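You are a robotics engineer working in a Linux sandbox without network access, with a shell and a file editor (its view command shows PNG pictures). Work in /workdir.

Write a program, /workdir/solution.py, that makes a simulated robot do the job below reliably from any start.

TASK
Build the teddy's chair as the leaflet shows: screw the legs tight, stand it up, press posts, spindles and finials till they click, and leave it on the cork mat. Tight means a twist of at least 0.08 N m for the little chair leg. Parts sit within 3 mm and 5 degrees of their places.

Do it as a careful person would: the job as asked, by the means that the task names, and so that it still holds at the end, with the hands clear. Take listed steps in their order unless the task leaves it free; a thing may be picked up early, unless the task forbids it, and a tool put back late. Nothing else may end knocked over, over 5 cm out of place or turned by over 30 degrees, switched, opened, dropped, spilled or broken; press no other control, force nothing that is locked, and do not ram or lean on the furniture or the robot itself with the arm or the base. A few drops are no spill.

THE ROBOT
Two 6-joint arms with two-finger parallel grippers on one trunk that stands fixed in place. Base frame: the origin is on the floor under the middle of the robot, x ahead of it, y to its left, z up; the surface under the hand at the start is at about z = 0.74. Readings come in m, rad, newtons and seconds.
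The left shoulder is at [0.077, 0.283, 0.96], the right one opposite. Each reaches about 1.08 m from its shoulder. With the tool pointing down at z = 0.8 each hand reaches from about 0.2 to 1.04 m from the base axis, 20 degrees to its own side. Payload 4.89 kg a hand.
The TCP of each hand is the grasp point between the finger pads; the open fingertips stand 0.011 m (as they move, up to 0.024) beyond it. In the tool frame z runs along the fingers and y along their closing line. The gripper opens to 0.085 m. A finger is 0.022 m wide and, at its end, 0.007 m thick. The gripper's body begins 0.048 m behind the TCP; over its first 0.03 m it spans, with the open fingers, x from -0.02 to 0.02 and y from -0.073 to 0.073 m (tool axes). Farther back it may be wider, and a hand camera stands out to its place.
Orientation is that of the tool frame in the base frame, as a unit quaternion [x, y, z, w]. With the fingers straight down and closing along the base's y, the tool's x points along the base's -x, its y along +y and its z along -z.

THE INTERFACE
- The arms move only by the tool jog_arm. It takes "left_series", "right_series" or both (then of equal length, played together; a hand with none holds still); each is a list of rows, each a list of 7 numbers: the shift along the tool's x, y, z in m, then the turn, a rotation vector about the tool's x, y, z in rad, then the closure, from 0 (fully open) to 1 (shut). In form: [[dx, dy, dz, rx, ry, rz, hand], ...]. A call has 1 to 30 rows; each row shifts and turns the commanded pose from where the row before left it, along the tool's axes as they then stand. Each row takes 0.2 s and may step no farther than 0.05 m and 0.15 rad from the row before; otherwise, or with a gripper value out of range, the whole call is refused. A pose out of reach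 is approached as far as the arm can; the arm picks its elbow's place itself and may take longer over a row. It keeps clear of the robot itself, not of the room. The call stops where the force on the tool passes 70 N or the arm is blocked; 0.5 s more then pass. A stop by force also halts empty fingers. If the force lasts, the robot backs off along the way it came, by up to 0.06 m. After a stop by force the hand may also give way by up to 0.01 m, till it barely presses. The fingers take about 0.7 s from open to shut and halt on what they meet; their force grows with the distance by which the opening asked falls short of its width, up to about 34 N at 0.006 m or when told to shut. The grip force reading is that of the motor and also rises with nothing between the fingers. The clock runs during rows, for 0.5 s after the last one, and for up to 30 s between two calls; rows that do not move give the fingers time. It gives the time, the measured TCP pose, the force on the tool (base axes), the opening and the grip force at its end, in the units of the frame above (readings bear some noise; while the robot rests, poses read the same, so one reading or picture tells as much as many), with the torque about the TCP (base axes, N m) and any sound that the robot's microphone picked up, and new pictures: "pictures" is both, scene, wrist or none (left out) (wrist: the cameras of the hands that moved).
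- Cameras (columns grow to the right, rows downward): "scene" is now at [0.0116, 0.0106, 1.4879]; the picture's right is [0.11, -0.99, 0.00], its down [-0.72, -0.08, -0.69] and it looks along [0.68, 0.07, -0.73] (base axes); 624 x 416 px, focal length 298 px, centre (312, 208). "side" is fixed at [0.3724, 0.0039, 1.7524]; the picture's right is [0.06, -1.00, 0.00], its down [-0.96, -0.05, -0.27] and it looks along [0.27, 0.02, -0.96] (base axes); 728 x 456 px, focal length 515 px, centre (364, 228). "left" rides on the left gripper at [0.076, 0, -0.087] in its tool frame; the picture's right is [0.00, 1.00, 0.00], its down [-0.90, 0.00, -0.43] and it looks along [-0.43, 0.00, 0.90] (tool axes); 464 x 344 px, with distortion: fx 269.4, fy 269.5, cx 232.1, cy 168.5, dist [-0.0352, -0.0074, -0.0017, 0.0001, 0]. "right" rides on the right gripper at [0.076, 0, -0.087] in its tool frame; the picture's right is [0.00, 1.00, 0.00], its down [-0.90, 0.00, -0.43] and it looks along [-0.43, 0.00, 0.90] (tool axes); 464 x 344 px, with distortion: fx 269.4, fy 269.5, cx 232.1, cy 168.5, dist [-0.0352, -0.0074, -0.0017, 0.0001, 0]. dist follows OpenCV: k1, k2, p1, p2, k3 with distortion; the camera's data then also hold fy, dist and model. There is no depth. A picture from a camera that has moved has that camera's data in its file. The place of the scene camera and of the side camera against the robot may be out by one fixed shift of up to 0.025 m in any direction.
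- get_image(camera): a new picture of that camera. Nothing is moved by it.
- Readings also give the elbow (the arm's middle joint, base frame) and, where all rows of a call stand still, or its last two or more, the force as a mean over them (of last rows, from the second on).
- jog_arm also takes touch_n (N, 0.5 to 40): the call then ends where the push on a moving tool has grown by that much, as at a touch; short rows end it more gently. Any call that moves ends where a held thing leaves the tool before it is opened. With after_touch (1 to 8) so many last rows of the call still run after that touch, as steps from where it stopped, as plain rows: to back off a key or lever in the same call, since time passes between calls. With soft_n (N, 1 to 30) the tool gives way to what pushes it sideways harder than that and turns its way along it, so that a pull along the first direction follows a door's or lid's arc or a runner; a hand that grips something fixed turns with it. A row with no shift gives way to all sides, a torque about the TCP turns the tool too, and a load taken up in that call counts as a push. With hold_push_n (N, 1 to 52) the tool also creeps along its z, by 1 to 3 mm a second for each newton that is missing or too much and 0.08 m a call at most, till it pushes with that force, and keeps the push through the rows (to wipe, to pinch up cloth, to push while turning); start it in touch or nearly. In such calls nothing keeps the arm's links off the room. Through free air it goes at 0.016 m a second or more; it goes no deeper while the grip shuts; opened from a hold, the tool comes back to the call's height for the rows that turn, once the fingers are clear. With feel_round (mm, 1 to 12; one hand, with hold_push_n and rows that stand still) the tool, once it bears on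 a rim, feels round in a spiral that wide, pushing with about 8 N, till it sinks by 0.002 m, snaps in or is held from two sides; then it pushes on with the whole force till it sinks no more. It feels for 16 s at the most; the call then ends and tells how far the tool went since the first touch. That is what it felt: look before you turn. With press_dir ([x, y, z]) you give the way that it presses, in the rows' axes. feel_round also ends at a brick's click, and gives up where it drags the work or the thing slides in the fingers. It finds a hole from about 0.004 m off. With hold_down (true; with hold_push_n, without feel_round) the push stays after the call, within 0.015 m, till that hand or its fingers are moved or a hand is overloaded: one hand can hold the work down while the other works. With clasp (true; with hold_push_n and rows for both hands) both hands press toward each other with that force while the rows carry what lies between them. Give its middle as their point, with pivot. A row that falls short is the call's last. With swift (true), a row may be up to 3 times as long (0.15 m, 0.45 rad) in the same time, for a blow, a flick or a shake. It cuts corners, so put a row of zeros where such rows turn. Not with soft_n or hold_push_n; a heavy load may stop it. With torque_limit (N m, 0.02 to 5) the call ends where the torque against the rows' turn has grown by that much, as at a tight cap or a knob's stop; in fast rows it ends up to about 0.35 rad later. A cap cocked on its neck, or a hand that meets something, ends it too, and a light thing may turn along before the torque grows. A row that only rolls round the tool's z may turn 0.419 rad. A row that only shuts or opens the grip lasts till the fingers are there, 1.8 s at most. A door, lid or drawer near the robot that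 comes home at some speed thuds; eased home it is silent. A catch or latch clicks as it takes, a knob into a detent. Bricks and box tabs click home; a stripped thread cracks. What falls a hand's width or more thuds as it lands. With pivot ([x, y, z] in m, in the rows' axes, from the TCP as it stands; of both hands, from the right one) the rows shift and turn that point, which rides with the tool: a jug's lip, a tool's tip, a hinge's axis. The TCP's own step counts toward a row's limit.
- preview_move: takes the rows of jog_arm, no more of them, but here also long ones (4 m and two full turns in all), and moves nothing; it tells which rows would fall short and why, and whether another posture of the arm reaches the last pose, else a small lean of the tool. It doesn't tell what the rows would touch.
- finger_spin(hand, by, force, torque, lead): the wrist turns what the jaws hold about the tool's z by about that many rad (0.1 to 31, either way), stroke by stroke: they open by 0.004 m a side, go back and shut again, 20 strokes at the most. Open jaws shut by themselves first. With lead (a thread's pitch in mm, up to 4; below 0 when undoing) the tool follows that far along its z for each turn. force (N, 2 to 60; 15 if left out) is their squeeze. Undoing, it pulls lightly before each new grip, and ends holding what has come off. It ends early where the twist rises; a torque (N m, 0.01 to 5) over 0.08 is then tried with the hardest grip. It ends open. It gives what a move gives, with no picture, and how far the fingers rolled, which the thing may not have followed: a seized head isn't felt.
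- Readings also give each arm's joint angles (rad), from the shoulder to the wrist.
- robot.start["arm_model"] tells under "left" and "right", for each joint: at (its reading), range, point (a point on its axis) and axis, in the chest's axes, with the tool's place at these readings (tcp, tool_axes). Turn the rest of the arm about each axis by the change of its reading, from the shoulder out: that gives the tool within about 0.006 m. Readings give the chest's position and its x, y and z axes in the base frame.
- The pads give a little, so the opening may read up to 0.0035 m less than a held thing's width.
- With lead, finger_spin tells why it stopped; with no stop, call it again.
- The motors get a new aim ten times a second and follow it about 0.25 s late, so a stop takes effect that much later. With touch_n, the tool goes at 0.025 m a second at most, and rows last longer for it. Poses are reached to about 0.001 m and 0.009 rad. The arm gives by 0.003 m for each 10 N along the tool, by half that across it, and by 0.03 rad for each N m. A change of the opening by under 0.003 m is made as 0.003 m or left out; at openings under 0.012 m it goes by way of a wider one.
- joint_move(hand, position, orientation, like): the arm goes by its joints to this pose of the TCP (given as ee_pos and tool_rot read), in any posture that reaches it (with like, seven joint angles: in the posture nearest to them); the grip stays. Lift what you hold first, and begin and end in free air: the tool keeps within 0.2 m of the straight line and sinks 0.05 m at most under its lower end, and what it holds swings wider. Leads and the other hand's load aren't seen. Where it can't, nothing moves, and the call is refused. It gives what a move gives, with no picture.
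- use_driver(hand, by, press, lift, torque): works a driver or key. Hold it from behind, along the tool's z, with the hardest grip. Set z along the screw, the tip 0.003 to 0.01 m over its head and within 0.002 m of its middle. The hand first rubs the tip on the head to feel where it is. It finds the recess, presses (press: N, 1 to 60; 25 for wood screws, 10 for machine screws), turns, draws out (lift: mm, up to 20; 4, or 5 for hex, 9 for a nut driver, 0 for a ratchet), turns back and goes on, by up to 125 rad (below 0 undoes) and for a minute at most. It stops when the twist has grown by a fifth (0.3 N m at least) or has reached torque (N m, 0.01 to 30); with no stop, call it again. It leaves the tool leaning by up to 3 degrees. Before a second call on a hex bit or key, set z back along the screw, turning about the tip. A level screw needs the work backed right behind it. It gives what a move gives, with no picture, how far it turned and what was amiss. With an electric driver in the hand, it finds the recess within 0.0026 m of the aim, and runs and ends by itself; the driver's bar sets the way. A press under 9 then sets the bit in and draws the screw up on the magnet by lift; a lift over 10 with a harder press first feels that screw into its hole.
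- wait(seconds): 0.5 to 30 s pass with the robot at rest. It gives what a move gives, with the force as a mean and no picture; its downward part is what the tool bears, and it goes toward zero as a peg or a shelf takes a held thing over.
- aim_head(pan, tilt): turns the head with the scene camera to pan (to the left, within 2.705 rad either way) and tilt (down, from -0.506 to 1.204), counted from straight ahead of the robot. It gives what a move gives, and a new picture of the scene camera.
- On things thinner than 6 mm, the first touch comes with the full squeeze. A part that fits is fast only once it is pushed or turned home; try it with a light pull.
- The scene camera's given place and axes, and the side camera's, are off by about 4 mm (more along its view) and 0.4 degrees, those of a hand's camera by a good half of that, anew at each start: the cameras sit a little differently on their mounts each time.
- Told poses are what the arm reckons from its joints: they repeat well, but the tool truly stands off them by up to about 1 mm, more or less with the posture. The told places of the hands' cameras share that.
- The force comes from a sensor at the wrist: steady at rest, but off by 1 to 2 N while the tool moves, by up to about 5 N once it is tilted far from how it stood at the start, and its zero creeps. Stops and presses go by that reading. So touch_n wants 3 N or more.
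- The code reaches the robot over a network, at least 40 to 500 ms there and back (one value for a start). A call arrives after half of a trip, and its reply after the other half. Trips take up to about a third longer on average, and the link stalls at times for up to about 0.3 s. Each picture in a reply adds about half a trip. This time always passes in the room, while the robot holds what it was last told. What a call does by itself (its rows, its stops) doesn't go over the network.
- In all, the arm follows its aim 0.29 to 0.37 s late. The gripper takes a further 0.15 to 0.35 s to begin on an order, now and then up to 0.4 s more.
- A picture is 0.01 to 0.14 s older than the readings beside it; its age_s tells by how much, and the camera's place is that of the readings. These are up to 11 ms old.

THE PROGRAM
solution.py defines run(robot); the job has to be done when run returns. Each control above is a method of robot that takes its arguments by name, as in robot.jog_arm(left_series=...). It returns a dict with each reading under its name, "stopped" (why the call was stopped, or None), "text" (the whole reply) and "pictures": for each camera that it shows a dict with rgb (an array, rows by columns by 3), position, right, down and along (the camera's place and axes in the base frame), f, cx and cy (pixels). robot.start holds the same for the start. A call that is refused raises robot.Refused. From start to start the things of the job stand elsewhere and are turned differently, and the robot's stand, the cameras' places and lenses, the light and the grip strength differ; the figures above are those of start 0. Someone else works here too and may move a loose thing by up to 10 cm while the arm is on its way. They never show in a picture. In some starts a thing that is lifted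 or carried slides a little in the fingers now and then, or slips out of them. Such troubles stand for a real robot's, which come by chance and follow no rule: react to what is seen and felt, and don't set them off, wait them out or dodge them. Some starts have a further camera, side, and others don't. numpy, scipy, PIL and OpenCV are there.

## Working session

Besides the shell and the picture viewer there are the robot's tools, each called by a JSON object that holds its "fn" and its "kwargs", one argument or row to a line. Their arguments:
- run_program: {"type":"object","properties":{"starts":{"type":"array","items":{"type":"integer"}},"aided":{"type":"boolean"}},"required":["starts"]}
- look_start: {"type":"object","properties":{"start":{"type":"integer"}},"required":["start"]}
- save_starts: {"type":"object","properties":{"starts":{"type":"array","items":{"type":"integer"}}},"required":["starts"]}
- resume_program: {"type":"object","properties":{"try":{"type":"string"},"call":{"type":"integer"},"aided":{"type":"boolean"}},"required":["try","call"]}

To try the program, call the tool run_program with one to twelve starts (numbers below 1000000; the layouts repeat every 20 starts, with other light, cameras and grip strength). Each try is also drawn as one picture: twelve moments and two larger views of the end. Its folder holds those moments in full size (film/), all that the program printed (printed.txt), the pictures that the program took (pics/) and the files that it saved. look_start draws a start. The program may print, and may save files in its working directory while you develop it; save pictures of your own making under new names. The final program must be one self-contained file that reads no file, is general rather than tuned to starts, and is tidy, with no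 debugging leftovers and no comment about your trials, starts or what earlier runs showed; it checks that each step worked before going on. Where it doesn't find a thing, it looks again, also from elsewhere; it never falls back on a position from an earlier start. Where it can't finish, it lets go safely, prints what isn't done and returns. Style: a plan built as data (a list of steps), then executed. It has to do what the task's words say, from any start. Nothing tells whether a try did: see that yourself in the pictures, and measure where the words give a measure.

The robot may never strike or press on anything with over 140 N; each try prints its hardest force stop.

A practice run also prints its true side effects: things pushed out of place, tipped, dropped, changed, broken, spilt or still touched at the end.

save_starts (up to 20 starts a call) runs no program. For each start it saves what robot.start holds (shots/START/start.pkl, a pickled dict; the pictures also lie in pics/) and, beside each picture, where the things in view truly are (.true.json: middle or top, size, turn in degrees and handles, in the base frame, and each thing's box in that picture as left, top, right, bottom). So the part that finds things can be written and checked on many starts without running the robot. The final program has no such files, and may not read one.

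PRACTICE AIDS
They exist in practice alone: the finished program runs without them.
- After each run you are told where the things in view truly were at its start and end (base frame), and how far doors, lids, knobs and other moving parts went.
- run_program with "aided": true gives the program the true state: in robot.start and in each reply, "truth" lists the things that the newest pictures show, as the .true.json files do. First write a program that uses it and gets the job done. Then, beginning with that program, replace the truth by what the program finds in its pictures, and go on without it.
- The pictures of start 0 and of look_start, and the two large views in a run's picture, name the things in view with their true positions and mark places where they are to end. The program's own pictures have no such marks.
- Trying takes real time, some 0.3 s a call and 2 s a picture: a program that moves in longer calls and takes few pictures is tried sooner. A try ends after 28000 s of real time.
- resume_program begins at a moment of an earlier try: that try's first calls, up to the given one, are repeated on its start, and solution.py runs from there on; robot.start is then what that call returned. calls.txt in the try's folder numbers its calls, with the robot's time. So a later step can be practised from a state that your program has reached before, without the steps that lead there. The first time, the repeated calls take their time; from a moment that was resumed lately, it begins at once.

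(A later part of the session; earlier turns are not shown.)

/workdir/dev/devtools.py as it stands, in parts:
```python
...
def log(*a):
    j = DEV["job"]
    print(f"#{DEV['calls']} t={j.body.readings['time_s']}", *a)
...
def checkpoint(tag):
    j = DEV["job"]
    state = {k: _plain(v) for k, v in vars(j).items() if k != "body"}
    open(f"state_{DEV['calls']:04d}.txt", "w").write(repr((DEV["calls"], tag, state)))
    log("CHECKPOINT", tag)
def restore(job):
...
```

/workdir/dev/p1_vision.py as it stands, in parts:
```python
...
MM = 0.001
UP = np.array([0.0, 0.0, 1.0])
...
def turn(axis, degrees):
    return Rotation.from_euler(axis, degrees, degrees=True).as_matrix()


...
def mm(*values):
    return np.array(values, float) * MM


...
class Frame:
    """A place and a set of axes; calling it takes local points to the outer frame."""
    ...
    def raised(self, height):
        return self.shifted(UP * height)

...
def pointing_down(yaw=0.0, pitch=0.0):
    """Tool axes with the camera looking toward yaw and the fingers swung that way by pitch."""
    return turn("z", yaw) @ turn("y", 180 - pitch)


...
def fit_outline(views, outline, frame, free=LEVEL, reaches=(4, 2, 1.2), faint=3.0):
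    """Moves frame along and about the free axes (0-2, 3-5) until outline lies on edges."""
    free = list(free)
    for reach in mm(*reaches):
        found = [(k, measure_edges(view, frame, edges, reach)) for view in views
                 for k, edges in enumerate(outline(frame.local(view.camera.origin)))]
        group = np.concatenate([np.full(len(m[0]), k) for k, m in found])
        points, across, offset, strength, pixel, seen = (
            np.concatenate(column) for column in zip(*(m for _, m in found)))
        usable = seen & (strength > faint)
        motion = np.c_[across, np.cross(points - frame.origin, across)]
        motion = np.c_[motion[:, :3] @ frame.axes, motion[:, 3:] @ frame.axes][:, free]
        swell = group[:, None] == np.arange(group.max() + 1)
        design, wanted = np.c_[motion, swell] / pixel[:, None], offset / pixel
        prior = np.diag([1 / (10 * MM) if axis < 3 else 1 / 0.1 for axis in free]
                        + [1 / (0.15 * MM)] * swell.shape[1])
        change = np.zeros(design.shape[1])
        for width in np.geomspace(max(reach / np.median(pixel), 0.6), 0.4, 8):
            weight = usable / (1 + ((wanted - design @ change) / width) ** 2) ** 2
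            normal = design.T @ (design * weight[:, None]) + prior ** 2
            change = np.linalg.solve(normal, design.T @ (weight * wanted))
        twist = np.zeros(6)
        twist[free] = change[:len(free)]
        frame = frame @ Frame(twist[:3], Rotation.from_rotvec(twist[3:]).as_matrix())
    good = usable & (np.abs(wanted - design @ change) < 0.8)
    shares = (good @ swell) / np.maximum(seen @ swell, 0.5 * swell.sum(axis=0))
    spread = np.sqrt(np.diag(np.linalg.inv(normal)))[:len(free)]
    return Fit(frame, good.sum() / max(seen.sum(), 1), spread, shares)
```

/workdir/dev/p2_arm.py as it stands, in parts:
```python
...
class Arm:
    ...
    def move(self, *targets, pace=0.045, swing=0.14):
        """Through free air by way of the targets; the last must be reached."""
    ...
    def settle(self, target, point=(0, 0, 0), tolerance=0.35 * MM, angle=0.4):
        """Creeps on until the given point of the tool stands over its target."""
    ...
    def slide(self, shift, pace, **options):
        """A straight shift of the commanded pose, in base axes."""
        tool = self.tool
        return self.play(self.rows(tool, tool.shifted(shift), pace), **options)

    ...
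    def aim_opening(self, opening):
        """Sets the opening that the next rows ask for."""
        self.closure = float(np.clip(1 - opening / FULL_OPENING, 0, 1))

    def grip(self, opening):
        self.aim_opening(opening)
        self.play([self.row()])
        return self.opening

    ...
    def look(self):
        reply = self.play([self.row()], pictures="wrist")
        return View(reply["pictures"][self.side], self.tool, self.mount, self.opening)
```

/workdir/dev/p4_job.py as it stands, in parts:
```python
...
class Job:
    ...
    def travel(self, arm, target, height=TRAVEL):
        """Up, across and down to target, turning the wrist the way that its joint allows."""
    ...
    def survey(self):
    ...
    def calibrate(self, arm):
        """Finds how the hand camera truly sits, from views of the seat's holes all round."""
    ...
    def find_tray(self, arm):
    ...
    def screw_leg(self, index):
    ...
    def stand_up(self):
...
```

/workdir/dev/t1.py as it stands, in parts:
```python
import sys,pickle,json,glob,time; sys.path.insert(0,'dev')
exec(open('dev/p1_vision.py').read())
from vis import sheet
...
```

```bash
cd /workdir; cat dev/p4_job.py dev/devtools.py dev/build.sh dev/e6.py dev/show.sh dev/views.py
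```

```text
# ---------------------------------------------------------------- the job

TRAVEL = 1.06


class Job:
    def __init__(self, robot):
        self.body = Body(robot)
        self.left, self.right = Arm(self.body, "left"), Arm(self.body, "right")
        self.trays, self.mat, self.seat = {}, None, None

    def travel(self, arm, target, height=TRAVEL):
        """Up, across and down to target, turning the wrist the way that its joint allows."""
        tool = arm.tool
        start, end = (f if f.origin[2] > height - MM else arm.within_reach(f.at_height(height))
                      for f in (tool, target))
        yaws = [arm.bearing(f.origin) + wrap(f.yaw - arm.bearing(f.origin)) for f in (start, end)]
        middle = Frame((start.origin + end.origin) / 2, pointing_down(np.mean(yaws)))
        stops = [start, *([middle] if abs(yaws[1] - yaws[0]) > 150 else []), end]
        arm.move(*[b for a, b in zip([tool] + stops, stops)
                   if min(a.distance_to(b), b.distance_to(target)) > MM], target)

    def park(self, arm):
        self.travel(arm, Frame([0.5, arm.sign * 0.5, TRAVEL], pointing_down()))

    def survey(self):
        picture = self.body.robot.start["pictures"]["scene"]
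        chart = Map(View(picture), np.array([0.7, 0, TABLE + 10 * MM]), np.array([0.3, 0.75]), 4 * MM)
        middle = chart.seen & (np.abs(chart.points[..., 0] - 0.72) < 0.2) & (np.abs(chart.points[..., 1]) < 0.55)
        blue, green = (tint - np.median(tint[middle]) for tint in tints(chart.rgb))
        self.mat, share = match_rectangle(chart, (green < -0.14) & (blue < -0.15), MAT_SIZE)
        self.mat = self.mat.at_height(MAT_TOP)
        for arm in (self.left, self.right):
            side = arm.sign * (chart.points[..., 1] - self.mat.origin[1]) > 0
            tray, share = match_rectangle(chart, (blue > 0.35) & (green < blue) & side, TRAY_SIZE)
            self.trays[arm.side] = tray.at_height(TRAY_TOP)
        self.seat = self.mat.raised(SEAT_THICKNESS)

    def spot_seat(self, view, holes=LEG_HOLES):
        chart = Map(view, self.seat.origin, 0.2, 0.8 * MM)
        frame, hits = match_pattern(dark_spots(chart, 3 * MM), holes, self.seat.yaw)
        log("spot", frame, hits)
        return frame

    def calibrate(self, arm):
        """Finds how the hand camera truly sits, from views of the seat's holes all round."""
        self.park(self.left if arm is self.right else self.right)
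        arm.aim_opening(FULL_OPENING)
        self.travel(arm, arm.within_reach(Frame(self.seat.origin + mm(0, 0, 240), pointing_down(arm.bearing(self.seat.origin)))))
        self.seat = self.spot_seat(arm.look())
        views = []
        for yaw, height in ((-70, 190), (-120, 95), (0, 95), (120, 95), (70, 190)):
            target = Frame(self.seat.origin + mm(0, 0, height), pointing_down(arm.bearing(self.seat.origin) + yaw))
            self.travel(arm, target, height=0)
            views.append(arm.look())
        sights = []
        for view in views:
            seat = fit_outline([view], seat_outline(LEG_HOLES, 3 * MM), self.seat, reaches=(6, 3, 1.5)).frame
            for hole in LEG_HOLES:
                fit = fit_outline([view], lambda eye: [circle(hole, 3 * MM, -RED)], seat, SHIFT, (2.5, 1.5))
                if fit.shares[0] > 0.8:
                    sights.append((view, hole, view.project(fit.frame(hole))))

        def unpack(values):
            mount = Frame(CAMERA_PLACE + values[:3], CAMERA_AXES @ Rotation.from_rotvec(values[3:6]).as_matrix())
            return mount, self.seat @ Frame.level([*values[6:8], 0], np.degrees(values[8]))

        def misses(values):
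            mount, seat = unpack(values)
            errors = [view.project(seat(hole), view.tool @ mount) - pixel for view, hole, pixel in sights]
            return np.r_[np.ravel(errors), values[:3] * 0.2 / (2 * MM), values[3:6] * 0.2 / 0.005]

        result = least_squares(misses, np.zeros(9), loss="soft_l1", f_scale=0.3, x_scale=MM)
        arm.mount, self.seat = unpack(result.x)
        log("calib", arm.side, len(sights), result.x[:3] / MM, np.degrees(result.x[3:6]), np.median(np.abs(result.fun)), self.seat)

    def find_tray(self, arm):
        tray = self.trays[arm.side]
        self.travel(arm, Frame(tray(mm(0, 0, 240)), pointing_down(tray.yaw, -15)))
        view = arm.look()
        chart = Map(view, tray.origin, 0.25, 2.5 * MM)
        blue, green = tints(chart.rgb)
        warm = np.percentile(blue[chart.seen], 35)
        tray, share = match_rectangle(chart, (blue > warm + 0.35) & (green - blue < 0.4), TRAY_SIZE)
        fit = fit_outline([view], tray_outline, tray, reaches=(10, 5, 2.5, 1.5))
        log("tray", arm.side, tray, round(share, 2), fit)
        self.trays[arm.side] = fit.frame

    def screw_leg(self, index):
        arm = self.left
        tray = self.trays["left"]
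        slot = LEG_SLOTS[index]
        hold = LEG_LENGTH - 10 * MM
        arm.aim_opening(40 * MM)
        self.travel(arm, Frame(tray(slot + mm(0, 0, 190)), pointing_down(tray.yaw)))
        fit = fit_outline([arm.look()], tray_outline, tray)
        log("tray", fit, (fit.frame(slot) - tray(slot)) / MM)
        tray = fit.frame
        grasp = Frame(tray(slot + UP * hold), pointing_down(tray.yaw))
        arm.move(grasp)
        arm.settle(grasp)
        log("grip", arm.grip(0))
        held = arm.tool.inverse() @ Frame(tray(slot))
        held.origin[1] = 0
        log("held", held.origin / MM)
        arm.slide(UP * 20 * MM, 5 * MM)
        hole = LEG_HOLES[index]
        axes = pointing_down(self.seat.yaw)
        self.travel(arm, Frame(self.seat(hole) + UP * (hold + 50 * MM), axes), height=1.04)
        fit = fit_outline([arm.look()], seat_outline(LEG_HOLES[index:], 3 * MM), self.seat)
        log("seat", fit, (fit.frame(hole) - self.seat(hole)) / MM)
        self.seat = fit.frame
        home = Frame(self.seat(hole) - axes @ held.origin, axes)
        arm.move(home.raised(13 * MM))
        arm.settle(home.raised(13 * MM), held.origin + mm(0, 0, 9))
        arm.slide(-UP * 16 * MM, 2 * MM, touch_n=5)
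        log("depth", (arm.tool.origin - home.origin) / MM)
        turned = 0
        for stroke in range(7):
            start = arm.roll
            reply = arm.play(arm.rolling(2.8 - start), hold_push_n=9, torque_limit=0.16)
            turned += arm.roll - start
            log("turned", round(turned, 2), (arm.tool.origin - home.origin) / MM, arm.force, arm.reading("ft_torque"), reply["stopped"])
            if reply["stopped"]:
                break
            arm.grip(28 * MM)
            arm.play(arm.rolling(-2.8 - arm.roll))
            arm.settle(Frame(home.origin + UP * max(0, 4 * MM * (1 - turned / 25.1)), pointing_down(arm.tool.yaw)), tolerance=0.6 * MM, angle=0.6)
            arm.grip(0)
        arm.grip(40 * MM)
        arm.slide(UP * 50 * MM, 25 * MM)
        truth()

    def standing_place(self):
        """Where on the mat the chair is best reached by both arms, its back toward the robot."""
        shifts = np.stack(np.meshgrid(*[np.arange(-60, 61, 5) * MM] * 2, [0.0]), axis=-1).reshape(-1, 3)
        work = [(self.right, mm([58, 67, 175], [58, -67, 175], [-35, 67, 115], [-35, -67, 115])),
                (self.left, mm([58, 67, 200], [58, -67, 200], [5, 67, 175], [5, -67, 175]))]
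        best = (-np.inf, None)
        for yaw in range(140, 200, 5):
            chair = Frame.level(self.mat.origin + UP * (LEG_LENGTH + SEAT_THICKNESS), yaw)
            feet = self.mat.local(chair(LEG_HOLES) + shifts[:, None])[..., :2]
            border = (MAT_SIZE / 2 - np.abs(feet)).min(axis=(1, 2))
            spare = np.min([arm.spare_reach(chair(points) + shifts[:, None]).min(axis=1)
                            for arm, points in work], axis=0)
            merit = np.minimum(spare + 10 * MM, border) + 0.1 * spare - abs(yaw - 165) * 0.05 * MM
            if merit.max() > best[0]:
                k = np.argmax(merit)
                best = (merit[k], chair.shifted(shifts[k]), spare[k], border[k])
        log("place", best)
        return best[1]

    def stand_up(self):
        left, right = self.left, self.right
        chair = self.standing_place()
        heading = chair.yaw - 180
        level = pointing_down(heading, 90) @ turn("z", 90)
        self.park(left)
        left.swing_to(Frame([0.55, 0.35, TRAVEL], pointing_down(-20, 90) @ turn("z", 90)), [0.0, 0.0, 0.0, 2.0, 0.4, -1.57, 1.57])
        log("joints", left.reading("joint angles"))
        hole = LEG_HOLES[3]
        hanging = chair.at_height(0.88)
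        swing = hanging.yaw - self.seat.yaw
        options = []
        for side in (90, -90):
            for change in (swing, swing - 360):
                yaw = self.seat.yaw + np.degrees(np.arctan2(hole[1], hole[0])) + side
                roll = wrap(yaw - right.bearing(self.seat(hole)))
                options.append((max(abs(roll), abs(roll + change)), yaw, change))
        _, yaw, change = min(options)
        log("options", options)
        grasp = Frame(self.seat(hole + UP * (LEG_LENGTH - 12 * MM)), pointing_down(yaw))
        right.aim_opening(45 * MM)
        self.travel(right, grasp.raised(60 * MM), 1.0)
        right.move(grasp)
        right.settle(grasp, tolerance=0.6 * MM)
        log("grip", right.grip(0), right.force)
        hold = self.seat.inverse() @ right.tool
        right.slide(UP * 30 * MM, 5 * MM)
        log("lifted", right.force, right.reading("ft_torque")); truth()
        start = self.seat.at_height(hanging.origin[2])
        way = [Frame.level(start.origin + share * (hanging.origin - start.origin), start.yaw + share * change) @ hold for share in np.linspace(0, 1, 7)]
        right.move(*way, pace=0.025)
        log("turned", right.force, right.reading("ft_torque")); truth()
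        edge = Frame(hanging(mm(45, 0, -9)), level)
        back = edge.shifted(-level[:, 2] * 0.1)
        left.aim_opening(60 * MM)
        left.move(back.at_height(TRAVEL), back)
        log("joints", left.reading("joint angles"))
        left.look()
        left.move(edge, pace=0.02)
        log("grip", left.grip(0), left.force, right.force)
        left.look(); truth()
        right.grip(45 * MM)
        right.slide(UP * 60 * MM, 30 * MM)
        self.park(right)
        log("alone", left.force, left.reading("ft_torque")); truth()
        left.move(edge.at_height(0.93), pace=0.02)
        for k in range(2):
            left.play([left.row(spin=(0, 0, -np.pi / 20))] * 10)
            log("rolled", left.force, left.reading("ft_torque"), left.reading("joint angles")); truth()
        home = Frame(chair(mm(45, 0, -9)), level @ turn("z", -180))
        left.move(home.raised(10 * MM), pace=0.02)
        left.settle(home.raised(10 * MM), tolerance=MM)
        left.slide(-UP * 20 * MM, 2 * MM, touch_n=4)
        log("down", (left.tool.origin - home.origin) / MM, left.force); truth()
        left.grip(45 * MM)
        left.slide(-level[:, 2] * 0.1, 0.02)
        left.look()
        self.seat = chair; truth()
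        left.move(left.tool.at_height(TRAVEL), Frame([0.55, 0.35, TRAVEL], pointing_down(-20, 90) @ turn("z", -90)))
        left.swing_to(Frame([0.5, 0.5, TRAVEL], pointing_down()), [0.0, 0.0, 0.0, 1.8, 1.8, 1.57, 0.0])
        log("joints", left.reading("joint angles"))


import pickle, time
np.set_printoptions(precision=2, suppress=True, linewidth=250)
DEV = {"job": None, "calls": 0, "views": 0}
def log(*a):
    j = DEV["job"]
    print(f"#{DEV['calls']} t={j.body.readings['time_s']}", *a)
def truth(names=None):
    j = DEV["job"]
    if "truth" not in j.body.robot.start: return
    r = j.body.do("get_image", camera="side" if "side" in DEV.get("cams", ["side"]) else "scene")
    c = j.seat.origin
    print("    TRUE", [(t["name"].split()[-1], [int(round(v*1000)) for v in t.get("centre", t.get("top"))], t["yaw"], t.get("tilt")) for t in r["truth"] if np.hypot(*(np.array(t.get("centre", t.get("top")))-c)[:2]) < 0.15])
_do = Body.do
def _counted(self, control, **kw):
    DEV["calls"] += 1
    r = _do(self, control, **kw)
    for l in r["text"].split("\n"):
        if any(w in l.lower() for w in ("sound", "click", "thud", "crack", "heard", "slid", "left the")): log("TEXT", l[:200])
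    return r
Body.do = _counted
_look = Arm.look
def _saved(self, *a, **k):
    v = _look(self, *a, **k)
    pickle.dump({"side": self.side, "picture": self.body.readings["pictures"][self.side], "tool": (self.tool.origin, self.tool.axes), "mount": (self.mount.origin, self.mount.axes), "opening": self.opening}, open(f"v{DEV['calls']:04d}.pkl", "wb"))
    return v
Arm.look = _saved
def _plain(x):
    if isinstance(x, Frame): return ("F", x.origin.tolist(), x.axes.tolist())
    if isinstance(x, np.ndarray): return ("A", x.tolist())
    if isinstance(x, Arm): return ("ARM", {k: _plain(v) for k, v in vars(x).items() if k not in ("body",)})
    if isinstance(x, dict): return {k: _plain(v) for k, v in x.items()}
    if isinstance(x, list): return [_plain(v) for v in x]
    if isinstance(x, (np.floating, np.integer, np.bool_)): return x.item()
    return x
def _back(x):
    if isinstance(x, tuple) and x and x[0] == "F": return Frame(x[1], x[2])
    if isinstance(x, tuple) and x and x[0] == "A": return np.array(x[1])
    if isinstance(x, dict): return {k: _back(v) for k, v in x.items()}
    if isinstance(x, list): return [_back(v) for v in x]
    return x
def checkpoint(tag):
    j = DEV["job"]
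    state = {k: _plain(v) for k, v in vars(j).items() if k != "body"}
    open(f"state_{DEV['calls']:04d}.txt", "w").write(repr((DEV["calls"], tag, state)))
    log("CHECKPOINT", tag)
def restore(job):
    DEV["job"] = job
    if STATE is None: return None
    DEV["calls"], tag, state = STATE
    for k, v in state.items():
        if isinstance(v, tuple) and v and v[0] == "ARM":
            for a, b in v[1].items(): setattr(getattr(job, k), a, _back(b))
        else: setattr(job, k, _back(v))
    return tag
#!/bin/bash
# build.sh tail.py [statefile]
cd /workdir
{ cat dev/p[0-9]*.py dev/devtools.py; if [ -n "$2" ]; then echo "STATE = $(cat $2)"; else echo "STATE = None"; fi; cat $1; } > solution.py
python3 -m py_compile solution.py && echo built
def run(robot):
    job=Job(robot); restore(job)
    job.survey(); log(job.trays,job.mat)
    job.calibrate(job.right); job.find_tray(job.right)
    job.calibrate(job.left); job.find_tray(job.left); checkpoint('calibrated')
    for i in range(4):
        job.screw_leg(i); checkpoint(f'leg{i}')
    job.stand_up(); checkpoint('up')
#!/bin/bash
cd /workdir; d=${1:-$(ls -d runs/* | tail -1)}; echo $d; sed 's/array(//g; s/, tilt 0.00//g; s/np.float64//g; s/frame=//; s/ mm, / /g; s/  */ /g; s/; the commanded pose.*//' $d/printed.txt | cut -c1-${2:-260}
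import sys,pickle,glob,cv2,numpy as np
# views.py out scale cols run n1 n2 ...
out,sc,cols,run=sys.argv[1],float(sys.argv[2]),int(sys.argv[3]),sys.argv[4]
sys.path.insert(0,'dev'); from vis import sheet
ims=[]
for n in sys.argv[5:]:
    d=pickle.load(open(glob.glob(f'runs/{run}*/v{int(n):04d}.pkl')[0],'rb'))
    im=cv2.resize(np.ascontiguousarray(d['picture']['rgb'][::-1,::-1,::-1]),None,fx=sc,fy=sc,interpolation=cv2.INTER_CUBIC)
    cv2.putText(im,f"{n} {d['side']} w={d['opening']}",(5,im.shape[0]-8),0,0.5,(0,255,255),1); ims.append(im)
sheet(out,ims,cols)
```

View /workdir/start0/pics/000_side.png

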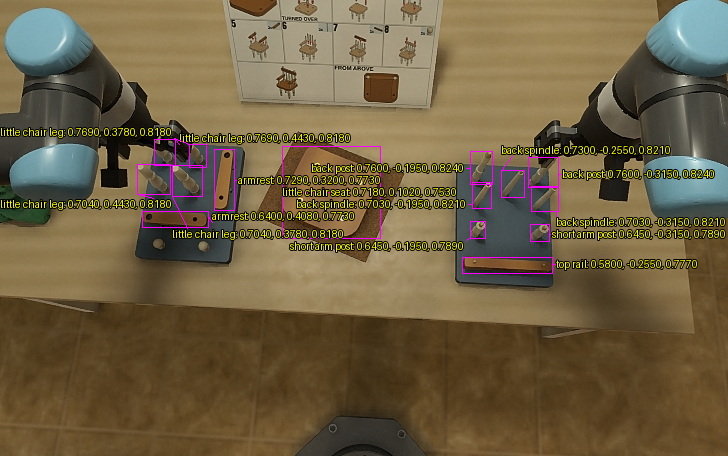

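```bash
cd /workdir; ls runs/008_start0 | head -50; dev/show.sh; cat dev/vis.py; tail -5 runs/008_start0/calls.txt; ls tmp | head -80
```

```text
calls.txt
film
film.png
pics
printed.txt
solution.py
state_0030.txt
state_0111.txt
state_0170.txt
state_0217.txt
state_0268.txt
v0003.pkl
v0005.pkl
v0007.pkl
v0009.pkl
v0011.pkl
v0013.pkl
v0015.pkl
v0018.pkl
v0020.pkl
v0022.pkl
v0024.pkl
v0026.pkl
v0028.pkl
v0030.pkl
v0032.pkl
v0045.pkl
v0113.pkl
v0126.pkl
v0172.pkl
v0178.pkl
v0219.pkl
v0232.pkl
v0279.pkl
v0282.pkl
runs/008_start0
#0 t=0.0 {'left': [680. 384. 760.] yaw -0.00, 'right': [ 668. -252. 760.] yaw -0.00} [704. 100. 744.] yaw -21.00
#3 t=6.4 spot [719.6 101.6 762. ] yaw -20.15 4
#13 t=25.1 calib right 0 [0. 0. 0.] [0. 0. 0.] 0.0 [719.6 101.6 762. ] yaw -20.15
#15 t=30.4 tray right [ 670.5 -257. 760. ] yaw -0.00 0.8 Fit([ 670.3 -256.4 760. ] yaw 0.07, share=(0.9261363636363636), spread=[0., 0., 0.]), shares=[0.01]))
#18 t=37.2 spot [719.6 101.2 762. ] yaw -20.00 4
#28 t=55.9 calib left 0 [0. 0. 0.] [0. 0. 0.] 0.0 [719.6 101.2 762. ] yaw -20.00
#30 t=60.2 tray left [685. 386.5 760. ] yaw -0.00 0.68 Fit([685.8 387.9 760. ] yaw 0.12, share=(0.9261363636363636), spread=[0., 0., 0.]), shares=[0.01]))
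#30 t=60.2 CHECKPOINT calibrated
#32 t=63.5 tray Fit([685.3 387.7 760. ] yaw 0.07, share=(0.8367346938775511), spread=[0., 0., 0.]), shares=[0.01])) [-0.56 -0.31 0. ]
#42 t=73.4 grip 0.0182
#42 t=73.4 held [ 0.63 0. 114.2 ]
#45 t=79.6 seat Fit([718.8 102.1 762. ] yaw -19.86, share=(0.8115942028985508), spread=[0., 0., 0.]), shares=[0.02, 0. , 0.1 , 0.1 , 0.1 ])) [-0.7 0.98 0. ]
#51 t=87.4 depth [-0.04 0.61 -7.4 ]
#52 t=89.7 turned 2.78 [-1.34 2.61 -7.4 ] [-0.9 2.1 8.6] [0.18 0.01 0. ] None
#59 t=102.7 turned 8.38 [ -0.04 0.91 -52.8 ] [-0.3 0. 0.2] [-0.01 -0.03 0. ] None
#67 t=116.4 turned 13.98 [ -0.34 -0.59 -48. ] [-0.8 -0.2 0.7] [ 0. -0.11 0.02] None
#76 t=131.3 turned 19.59 [ 0.16 -0.39 -50.4 ] [-0.6 -0.3 0.8] [ 0.03 -0.09 0.01] None
#84 t=145.2 turned 25.19 [ 0.06 -0.29 -51.1 ] [-0.9 -0.2 0.9] [ 0.01 -0.12 0.01] None
#92 t=159.2 turned 30.8 [ -0.44 -0.29 -53. ] [-0.1 -0.6 0.8] [ 0.08 -0.01 0.02] None
#100 t=173.1 turned 36.39 [ 0.06 0.21 -46.5 ] [-0.3 -0.6 1. ] [ 0.07 -0.04 0. ] None
 TRUE [('mat', [718, 103, 744], -110.0, None), ('seat', [718, 103, 753], 70.0, 180)]
#111 t=186.8 CHECKPOINT leg0
#113 t=193.3 tray Fit([685.3 388. 760. ] yaw 0.06, share=(0.8787878787878788), spread=[0., 0., 0.]), shares=[0.01])) [-0.47 0.04 0. ]
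#123 t=202.9 grip 0.0175
#123 t=202.9 held [ 0.01 0. 114.8 ]
#126 t=209.0 seat Fit([719.1 102.8 762. ] yaw -19.94, share=(0.96875), spread=[0., 0., 0.]), shares=[0.03, 0.1 , 0.1 , 0.1 ])) [0.34 0.71 0. ]
#136 t=218.8 depth [ 0.41 -0.26 8.9 ]
#137 t=221.1 turned 2.78 [-0.79 0.14 3.7 ] [-5.7 3.2 10.5] [ 0.06 -0.03 0.04] None
#142 t=232.3 turned 8.39 [ 0.11 -0.46 1.8 ] [-2.1 0.5 11.1] [0.09 0.05 0.03] None
#148 t=244.9 turned 13.98 [ 0.31 -0.26 1. ] [-1.9 -0.7 9.1] [-0.06 -0.02 0.02] None
#155 t=258.0 turned 19.58 [-0.09 0.04 1.2 ] [-1.5 -0.4 8.4] [-0.09 0.04 0.03] None
#161 t=270.1 turned 25.17 [ 0.21 -0.66 -0.7 ] [-2.6 0.9 8.4] [ 0.05 -0.05 0.05] None
#167 t=279.8 turned 25.64 [ 0.71 -0.06 -0.6 ] [-0.2 -0.5 0.5] [ 0.04 0.04 -0.09] stopped in row 3 (left hand): the torque grew by the amount asked
 TRUE [('mat', [719, 102, 744], -110.0, None), ('seat', [720, 102, 753], 70.0, 180), ('leg', [664, 71, 820], -121.0, 180)]
#170 t=282.3 CHECKPOINT leg1
#172 t=288.2 tray Fit([685.7 387.7 760. ] yaw 0.12, share=(0.9081632653061225), spread=[0., 0., 0.]), shares=[0.01])) [-0.12 -0.23 0. ]
#175 t=291.6 grip 0.0182
#175 t=291.6 held [ 0.03 0. 114.3 ]
#178 t=297.7 seat Fit([720.8 101.9 762. ] yaw -19.81, share=(0.8877551020408163), spread=[0., 0., 0.]), shares=[0.02, 0.1 , 0.1 ])) [ 1.62 -0.72 0. ]
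#182 t=302.5 depth [0.37 0.07 6.3 ]
#183 t=304.7 turned 2.65 [0.27 0.27 5.8 ] [-2.4 1.3 8.2] [-0.02 -0.13 0.02] None
#189 t=316.9 turned 8.24 [ 0.07 -0.23 2.9 ] [-1.5 0. 8.4] [0.14 0.01 0.03] None
#195 t=329.1 turned 13.84 [ 0.17 -0.33 1.7 ] [-2. 0.8 7.6] [ 0.03 -0.01 0.02] None
#201 t=341.2 turned 19.44 [ 0.27 -0.33 0.9 ] [-1.8 0.7 9.8] [0.05 0.08 0.03] None
#208 t=354.5 turned 25.05 [ 0.27 -0.33 -0.4 ] [-1.4 -1.5 8.3] [ 0.07 -0.01 0.16] None
#214 t=363.8 turned 25.21 [ 0.67 -0.53 -0.3 ] [-0.6 0.5 0.7] [-0.11 -0.14 -0.09] stopped in row 2 (left hand): the torque grew by the amount asked
 TRUE [('mat', [719, 102, 744], -110.0, None), ('seat', [720, 103, 753], 69.0, 180), ('leg', [777, 132, 820], -99.0, 180), ('leg', [664, 73, 820], -123.0, 180)]
#217 t=366.5 CHECKPOINT leg2
#219 t=373.0 tray Fit([685.6 387.9 760. ] yaw 0.02, share=(0.9537037037037037), spread=[0., 0., 0.]), shares=[0.01])) [-0.1 -0.01 0. ]
#229 t=382.7 grip 0.0182
#229 t=382.7 held [ -0.02 0. 114.5 ]
#232 t=388.7 seat Fit([721.7 102.5 762. ] yaw -20.94, share=(0.8596491228070176), spread=[0. , 0. , 0.01]), shares=[0.03, 0.1 ])) [2.09 1.09 0. ]
#235 t=392.5 depth [-0.35 0.21 4.2 ]
#236 t=394.7 turned 2.63 [-0.55 0.51 3.7 ] [-3.9 3.8 9.5] [-0.03 -0.05 0.04] None
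#241 t=406.0 turned 8.23 [0.05 0.01 1.4 ] [0.1 0.2 8.2] [ 0.13 -0.03 0.02] None
#247 t=418.3 turned 13.83 [0.75 0.41 1.7 ] [-0.1 -0.2 8.1] [0.08 0.04 0.03] None
#253 t=430.4 turned 19.43 [ 0.25 -0.09 0.3 ] [-2.4 0.2 9. ] [ 0.08 -0.01 0.03] None
#259 t=442.7 turned 25.02 [ 0.15 -0.19 -0.4 ] [-2.7 1.4 8.5] [-0.03 -0.04 0.15] None
#265 t=452.0 turned 25.19 [ 0.65 0.01 -0.5 ] [-0.3 -0.6 0.5] [-0.02 -0.16 -0.12] stopped in row 2 (left hand): the torque grew by the amount asked
 TRUE [('mat', [720, 102, 744], -110.0, None), ('seat', [722, 102, 753], 69.0, 180), ('leg', [778, 132, 820], -99.0, 180), ('leg', [700, 162, 820], -99.0, 180), ('leg', [665, 73, 820], -123.0, 180)]
#268 t=454.7 CHECKPOINT leg3
#268 t=454.7 place ((0.032728615951692894), [664. 70. 887.] yaw 160.00, (0.020889650865175358), (0.03193217878539925))
#270 t=463.1 joints [-0.58 -0.25 0. 2.39 0.57 -0.64 1.57]
#270 t=463.1 options [((347.3114942402105), (200.2426130953928), (180.94331207031684)), ((166.36818216989366), (200.2426130953928), (-179.05668792968316)), ((167.3114942402105), (20.242613095392826), (180.94331207031684)), ((192.6885057597895), (20.24261309539
#273 t=471.9 grip 0.0182 [0.1 0. 0.4]
#274 t=474.0 lifted [ 0.1 0.1 -4. ] [ 0.16 0.07 -0.01]
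 TRUE [('mat', [720, 102, 744], -110.0, None), ('seat', [720, 109, 779], 68.0, 177), ('leg', [778, 134, 847], -100.0, 177), ('leg', [700, 165, 850], -99.0, 177), ('leg', [665, 76, 846], -123.0, 177)]
#276 t=480.5 turned [ 0.2 0.7 -3.2] [-0.25 -0.05 0.01]
 TRUE [('mat', [720, 102, 744], -110.0, None), ('seat', [666, 61, 866], -110.0, 175), ('leg', [608, 36, 934], 82.0, 175), ('leg', [687, 7, 938], 82.0, 175), ('leg', [720, 97, 932], 58.0, 175)]
#278 t=483.5 joints [ 0.31 0.44 0. 2.41 1.27 -1.53 1.57]
#281 t=487.8 grip 0.0185 [-1.5 2.3 -0.6] [ 2. -4. 1.]
 TRUE [('mat', [720, 102, 744], -110.0, None), ('seat', [665, 65, 870], -111.0, 178), ('leg', [609, 37, 938], 81.0, 178), ('leg', [687, 8, 940], 82.0, 178), ('leg', [721, 98, 937], 58.0, 178)]
#286 t=496.1 alone [-0.1 -1. -0.4] [-0.15 0.21 0.24]
 TRUE [('mat', [720, 102, 744], -110.0, None), ('seat', [666, 63, 871], -111.0, 180), ('leg', [609, 34, 938], 81.0, 180), ('leg', [688, 4, 938], 82.0, 180), ('leg', [722, 94, 937], 58.0, 180)]
#289 t=500.2 rolled [ 0.3 -1. -3.8] [-0.22 0.25 0.24] [ 0.32 0.41 0. 2.12 0.97 -1.54 3.06]
 TRUE [('mat', [720, 102, 744], -110.0, None), ('seat', [666, 69, 936], -127.0, 95), ('leg', [647, 143, 989], 137.0, 95), ('leg', [726, 115, 991], 138.0, 95), ('leg', [731, 121, 895], -1.0, 95)]
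#291 t=501.1 rolled [ 0.1 -1.1 -3.6] [-0.2 0.28 0.26] [ 0.32 0.41 0. 2.12 0.97 -1.54 3.06]
 TRUE [('mat', [720, 102, 744], -110.0, None), ('seat', [666, 69, 937], -127.0, 95), ('leg', [647, 143, 989], 137.0, 95), ('leg', [726, 115, 991], 138.0, 95), ('leg', [731, 121, 895], 0.0, 95)]
Traceback (most recent call last):
 File "solution.py", line 767, in run
 job.stand_up(); checkpoint('up')
 ~~~~~~~~~~~~^^
 File "solution.py", line 692, in stand_up
 left.move(home.raised(10 * MM), pace=0.02)
 ~~~~~~~~~^^^^^^^^^^^^^^^^^^^^^^^^^^^^^^^^^
 File "solution.py", line 415, in move
 raise Trouble(f"the {self.side} arm does not reach {start.origin.round(3)}")
<run_path>.Trouble: the left arm does not reach [0.62 0.09 0.89]
import numpy as np, cv2, json
np.set_printoptions(precision=4, suppress=True, linewidth=200)
def load(f):
    f=f[:-4] if f.endswith('.png') else f
    p=json.load(open(f+'.json')); p={k:(np.array(v) if isinstance(v,list) else v) for k,v in p.items()}
    p['rgb']=cv2.imread(f+'.png')[:,:,::-1].copy(); return p
def proj(p,P):
    d=np.asarray(P,float)-p['position']
    z=d@p['along']; x=d@p['right']/z; y=d@p['down']/z
    if 'dist' in p:
        k1,k2,p1,p2,k3=p['dist']; r=x*x+y*y; k=1+r*(k1+r*(k2+r*k3))
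        x,y=x*k+2*p1*x*y+p2*(r+2*x*x), y*k+p1*(r+2*y*y)+2*p2*x*y
    return np.stack([p['cx']+p['f']*x,p['cy']+p.get('fy',p['f'])*y],-1)
def ray(p,uv):
    K=np.array([[p['f'],0,p['cx']],[0,p.get('fy',p['f']),p['cy']],[0,0,1.]])
    q=cv2.undistortPoints(np.array(uv,float).reshape(-1,1,2),K,np.array(p.get('dist',np.zeros(5)),float)).reshape(-1,2)
    return q[:,:1]*p['right']+q[:,1:]*p['down']+p['along']
def ortho(p,o,ex,ey,xr,yr,res=0.00025,grid=0.01,off=0.0):
    xs=np.arange(xr[0],xr[1],res); ys=np.arange(yr[1],yr[0],-res)
    P=np.array(o)+xs[None,:,None]*np.array(ex)+ys[:,None,None]*np.array(ey)
    uv=(proj(p,P)-off).astype(np.float32)
    im=cv2.remap(p['rgb'][:,:,::-1].copy(),uv[...,0],uv[...,1],cv2.INTER_CUBIC)
    if grid:
        ov=im.copy()
        for g in np.arange(np.ceil(xr[0]/grid),xr[1]/grid):
            u=int(round((g*grid-xr[0])/res)); cv2.line(ov,(u,0),(u,im.shape[0]),(255,255,0),1); cv2.putText(im,'%d'%round(g*grid*1000),(u-10,12),0,0.35,(255,255,255),1)
        for g in np.arange(np.ceil(yr[0]/grid),yr[1]/grid):
            v=int(round((yr[1]-g*grid)/res)); cv2.line(ov,(0,v),(im.shape[1],v),(255,255,0),1); cv2.putText(im,'%d'%round(g*grid*1000),(0,v+4),0,0.35,(255,255,255),1)
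        im=cv2.addWeighted(im,0.8,ov,0.2,0)
    return im
def sheet(out,ims,cols=2):
    rows=[ims[i:i+cols] for i in range(0,len(ims),cols)]
    W=max(sum(i.shape[1] for i in r) for r in rows); H=sum(max(i.shape[0] for i in r) for r in rows)
    M=np.zeros((H,W,3),np.uint8); y=0
    for r in rows:
        x=0
        for i in r: M[y:y+i.shape[0],x:x+i.shape[1]]=i; x+=i.shape[1]
        y+=max(i.shape[0] for i in r)
    cv2.imwrite(out,M)
from scipy.spatial.transform import Rotation as Rot
CN=np.array([[0,1,0],[-0.90254,0,-0.43061],[-0.43061,0,0.90254]]).T
CAL0={'left':([-0.0758,-0.6346,0.0938],[0.2209,0.1129,0.2391],[-0.5228,-0.9388,-0.6013],[75.7421,0.0116,-86.8007]),
      'right':([0.3222,-0.5661,-1.5064],[0.139,0.2555,-0.0186],[-0.26,1.0252,1.8209],[75.7055,-0.077,-86.3588])}
def load0(f):
    p=load(f); t,r,w,m=[np.array(v) for v in CAL0['left' if 'left' in f else 'right']]
    C=np.c_[p['right'],p['down'],p['along']]; R=C@CN.T
    P=p['position']-w/1000-R@m/1000
    C=C@Rot.from_rotvec(np.radians(r)).as_matrix()
    p.update(position=P+R@([.076,0,-.087]+t/1000),right=C[:,0],down=C[:,1],along=C[:,2],P=P,R=R); return p
294 503.4 s jog_arm
295 504.3 s jog_arm
296 505.6 s jog_arm
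297 506.4 s jog_arm
298 507.7 s jog_arm
a.png
b.png
```

```bash
cd /workdir; python3 dev/views.py tmp/a.png 1.6 2 008 45 126 178 113
```

```text
(no output)
```

View /workdir/tmp/a.png

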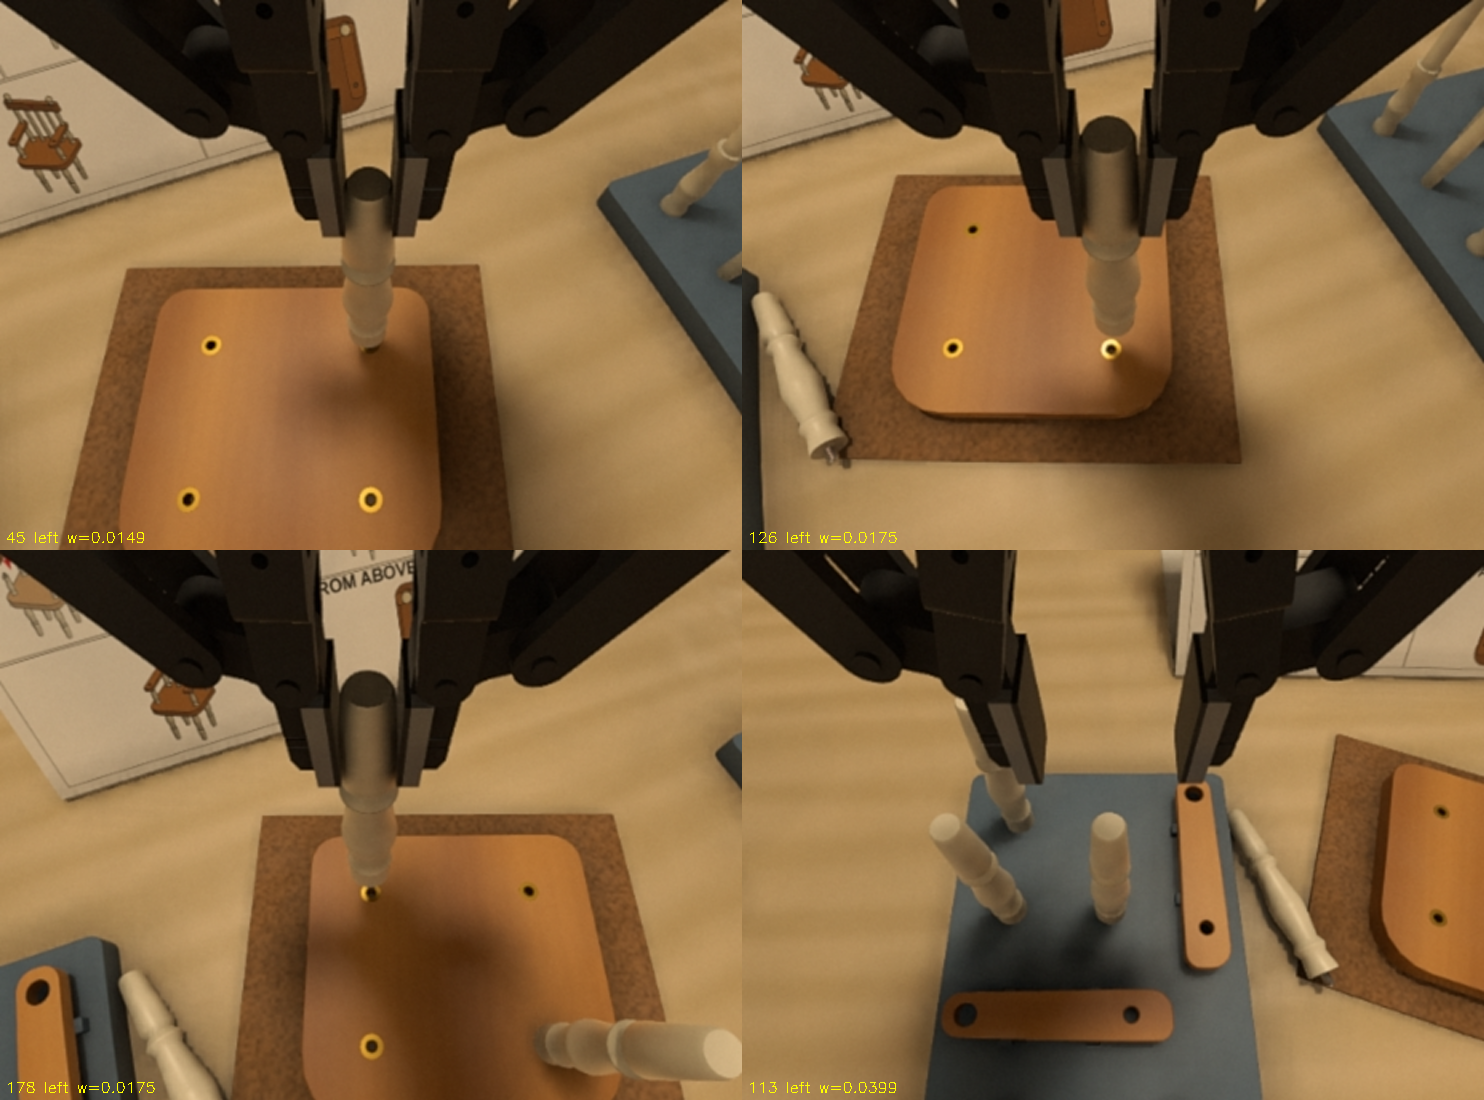

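```bash
cd /workdir; python3 - <<'E'
import re
s=open('dev/p1_vision.py').read()
s=s.replace("swell = group[:, None] == np.arange(group.max() + 1)","swell = np.eye(group.max() + 1)[group]")
open('dev/p1_vision.py','w').write(s)
s=open('dev/p4_job.py').read()
s=s.replace("spin=(0, 0, -np.pi / 20)","spin=(0, 0, np.pi / 20)").replace('level @ turn("z", -180)','level @ turn("z", 180)')
s=s.replace("""        arm.move(home.raised(13 * MM))
        arm.settle(home.raised(13 * MM), held.origin + mm(0, 0, 9))
        arm.slide(-UP * 16 * MM, 2 * MM, touch_n=5)
""","""        arm.move(home.raised(40 * MM))
        arm.settle(home.raised(40 * MM), held.origin + mm(0, 0, 9))
        arm.look()
        arm.slide(-UP * 43 * MM, 2 * MM, touch_n=5)
""")
s=s.replace("Frame(self.seat(hole) + UP * (hold + 50 * MM), axes), height=1.04","Frame(self.seat(hole) + UP * (hold + 60 * MM), axes), height=1.05")
open('dev/p4_job.py','w').write(s)
E
cat > dev/e7.py <<'E'
def probe(job, arm, slot, heights, yaw=0):
    tray=job.trays[arm.side]
    arm.aim_opening(40*MM)
    job.travel(arm, Frame(tray(mm(*slot, 190)), pointing_down(tray.yaw+yaw)))
    out=[]
    for h in heights:
        g=Frame(tray(mm(*slot,h)), pointing_down(tray.yaw+yaw))
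        arm.move(g)
        w=arm.grip(0); out.append((h, round(w/MM,1)))
        arm.grip(30*MM)
    log("probe", slot, out)
def run(robot):
    job=Job(robot); restore(job)
    job.survey(); log(job.trays,job.mat)
    job.calibrate(job.right); job.find_tray(job.right)
    probe(job, job.right, (90,60), range(155,84,-7))
    probe(job, job.right, (33,-60), range(148,90,-7))
    probe(job, job.right, (-25,60), range(88,30,-7), 90)
    job.calibrate(job.left); job.find_tray(job.left); checkpoint('calibrated')
    probe(job, job.left, (85,55), range(142,84,-5))
    probe(job, job.left, (-95,45), range(42,25,-4))
    for i in range(4):
        job.screw_leg(i); checkpoint(f'leg{i}')
    job.stand_up(); checkpoint('up')
E
dev/build.sh dev/e7.py
```

```text
built
```

{"fn": "run_program", "kwargs": {
  "starts": [0],
  "aided": true
}}

```text
start 0: the program crashed; ended at 77 s after 52 calls; force stops 0; side effects: wc post0 is still touched; picture: runs/009_start0/film.png
truly, at the start (base frame, m): cork mat top [0.718, 0.102, 0.744], turned -110.0 degrees; little chair seat middle [0.718, 0.102, 0.753], turned 70.0 degrees; armrest middle [0.729, 0.32, 0.773], turned -90.0 degrees; armrest middle [0.64, 0.408, 0.773], turned 0.0 degrees; top rail middle [0.58, -0.255, 0.777], turned -90.0 degrees; little chair leg middle [0.769, 0.443, 0.818], turned -90.0 degrees; little chair leg middle [0.769, 0.378, 0.818], turned -90.0 degrees; little chair leg middle [0.704, 0.443, 0.818], turned -90.0 degrees; little chair leg middle [0.704, 0.378, 0.818], turned -90.0 degrees; back post middle [0.76, -0.195, 0.824], turned -90.0 degrees; back post middle [0.76, -0.315, 0.824], turned -90.0 degrees; short arm post middle [0.645, -0.195, 0.789], turned -90.0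 degrees; short arm post middle [0.645, -0.315, 0.789], turned -90.0 degrees; back spindle middle [0.703, -0.195, 0.821], turned -90.0 degrees; back spindle middle [0.73, -0.255, 0.821], turned -90.0 degrees; back spindle middle [0.703, -0.315, 0.821], turned -90.0 degrees
truly, at the end (base frame, m): cork mat top [0.718, 0.102, 0.744], turned -110.0 degrees; little chair seat middle [0.718, 0.102, 0.753], turned 70.0 degrees; armrest middle [0.729, 0.32, 0.773], turned -90.0 degrees; armrest middle [0.64, 0.408, 0.773], turned 0.0 degrees; top rail middle [0.58, -0.255, 0.777], turned -90.0 degrees; little chair leg middle [0.769, 0.443, 0.818], turned -90.0 degrees; little chair leg middle [0.769, 0.378, 0.818], turned -90.0 degrees; little chair leg middle [0.704, 0.443, 0.818], turned -90.0 degrees; little chair leg middle [0.704, 0.378, 0.818], turned -90.0 degrees; back post middle [0.759, -0.195, 0.824], turned -91.0 degrees; back post middle [0.76, -0.315, 0.824], turned -90.0 degrees; short arm post middle [0.645, -0.195, 0.789], turned -90.0 degrees; short arm post middle [0.645, -0.315, 0.789], turned -90.0 degrees; back spindle middle [0.703, -0.195, 0.821], turned -90.0 degrees; back spindle middle [0.73, -0.255, 0.821], turned -90.0 degrees; back spindle middle [0.703, -0.315, 0.822], turned -90.0 degrees
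#0 t=0.0 {'left': [680. 384. 760.] mm, yaw -0.00, tilt 0.00, 'right': [ 668. -252.  760.] mm, yaw -0.00, tilt 0.00} [704. 100. 744.] mm, yaw -21.00, tilt 0.00
#3 t=6.5 spot [719.6 101.6 762. ] mm, yaw -20.15, tilt 0.00 4
#13 t=25.2 calib right 20 [ 0.61 -0.67 -1.43] [0.06 0.3  0.13] 0.052961538585456935 [718.2 102.4 762. ] mm, yaw -20.10, tilt 0.00
#15 t=30.5 tray right [ 668.  -254.5  760. ] mm, yaw -0.00, tilt 0.00 0.78 Fit(frame=[ 669.7 -255.2  760. ] mm, yaw -0.03, tilt 0.00, share=np.float64(0.9147727272727273), spread=array([0., 0., 0.]), shares=array([0.91]))
Traceback (most recent call last):
  File "solution.py", line 776, in run
    probe(job, job.right, (90,60), range(155,84,-7))
    ~~~~~^^^^^^^^^^^^^^^^^^^^^^^^^^^^^^^^^^^^^^^^^^^
  File "solution.py", line 768, in probe
    arm.move(g)
    ~~~~~~~~^^^
  File "solution.py", line 415, in move
    raise Trouble(f"the {self.side} arm does not reach {start.origin.round(3)}")
<run_path>.Trouble: the right arm does not reach [ 0.76 -0.2   0.84]
```

```bash
cd /workdir; sed -i 's/range(155,84,-7)/range(155,94,-7)/; s/range(142,84,-5)/range(142,86,-5)/' dev/e7.py; dev/build.sh dev/e7.py
```

```text
built
```

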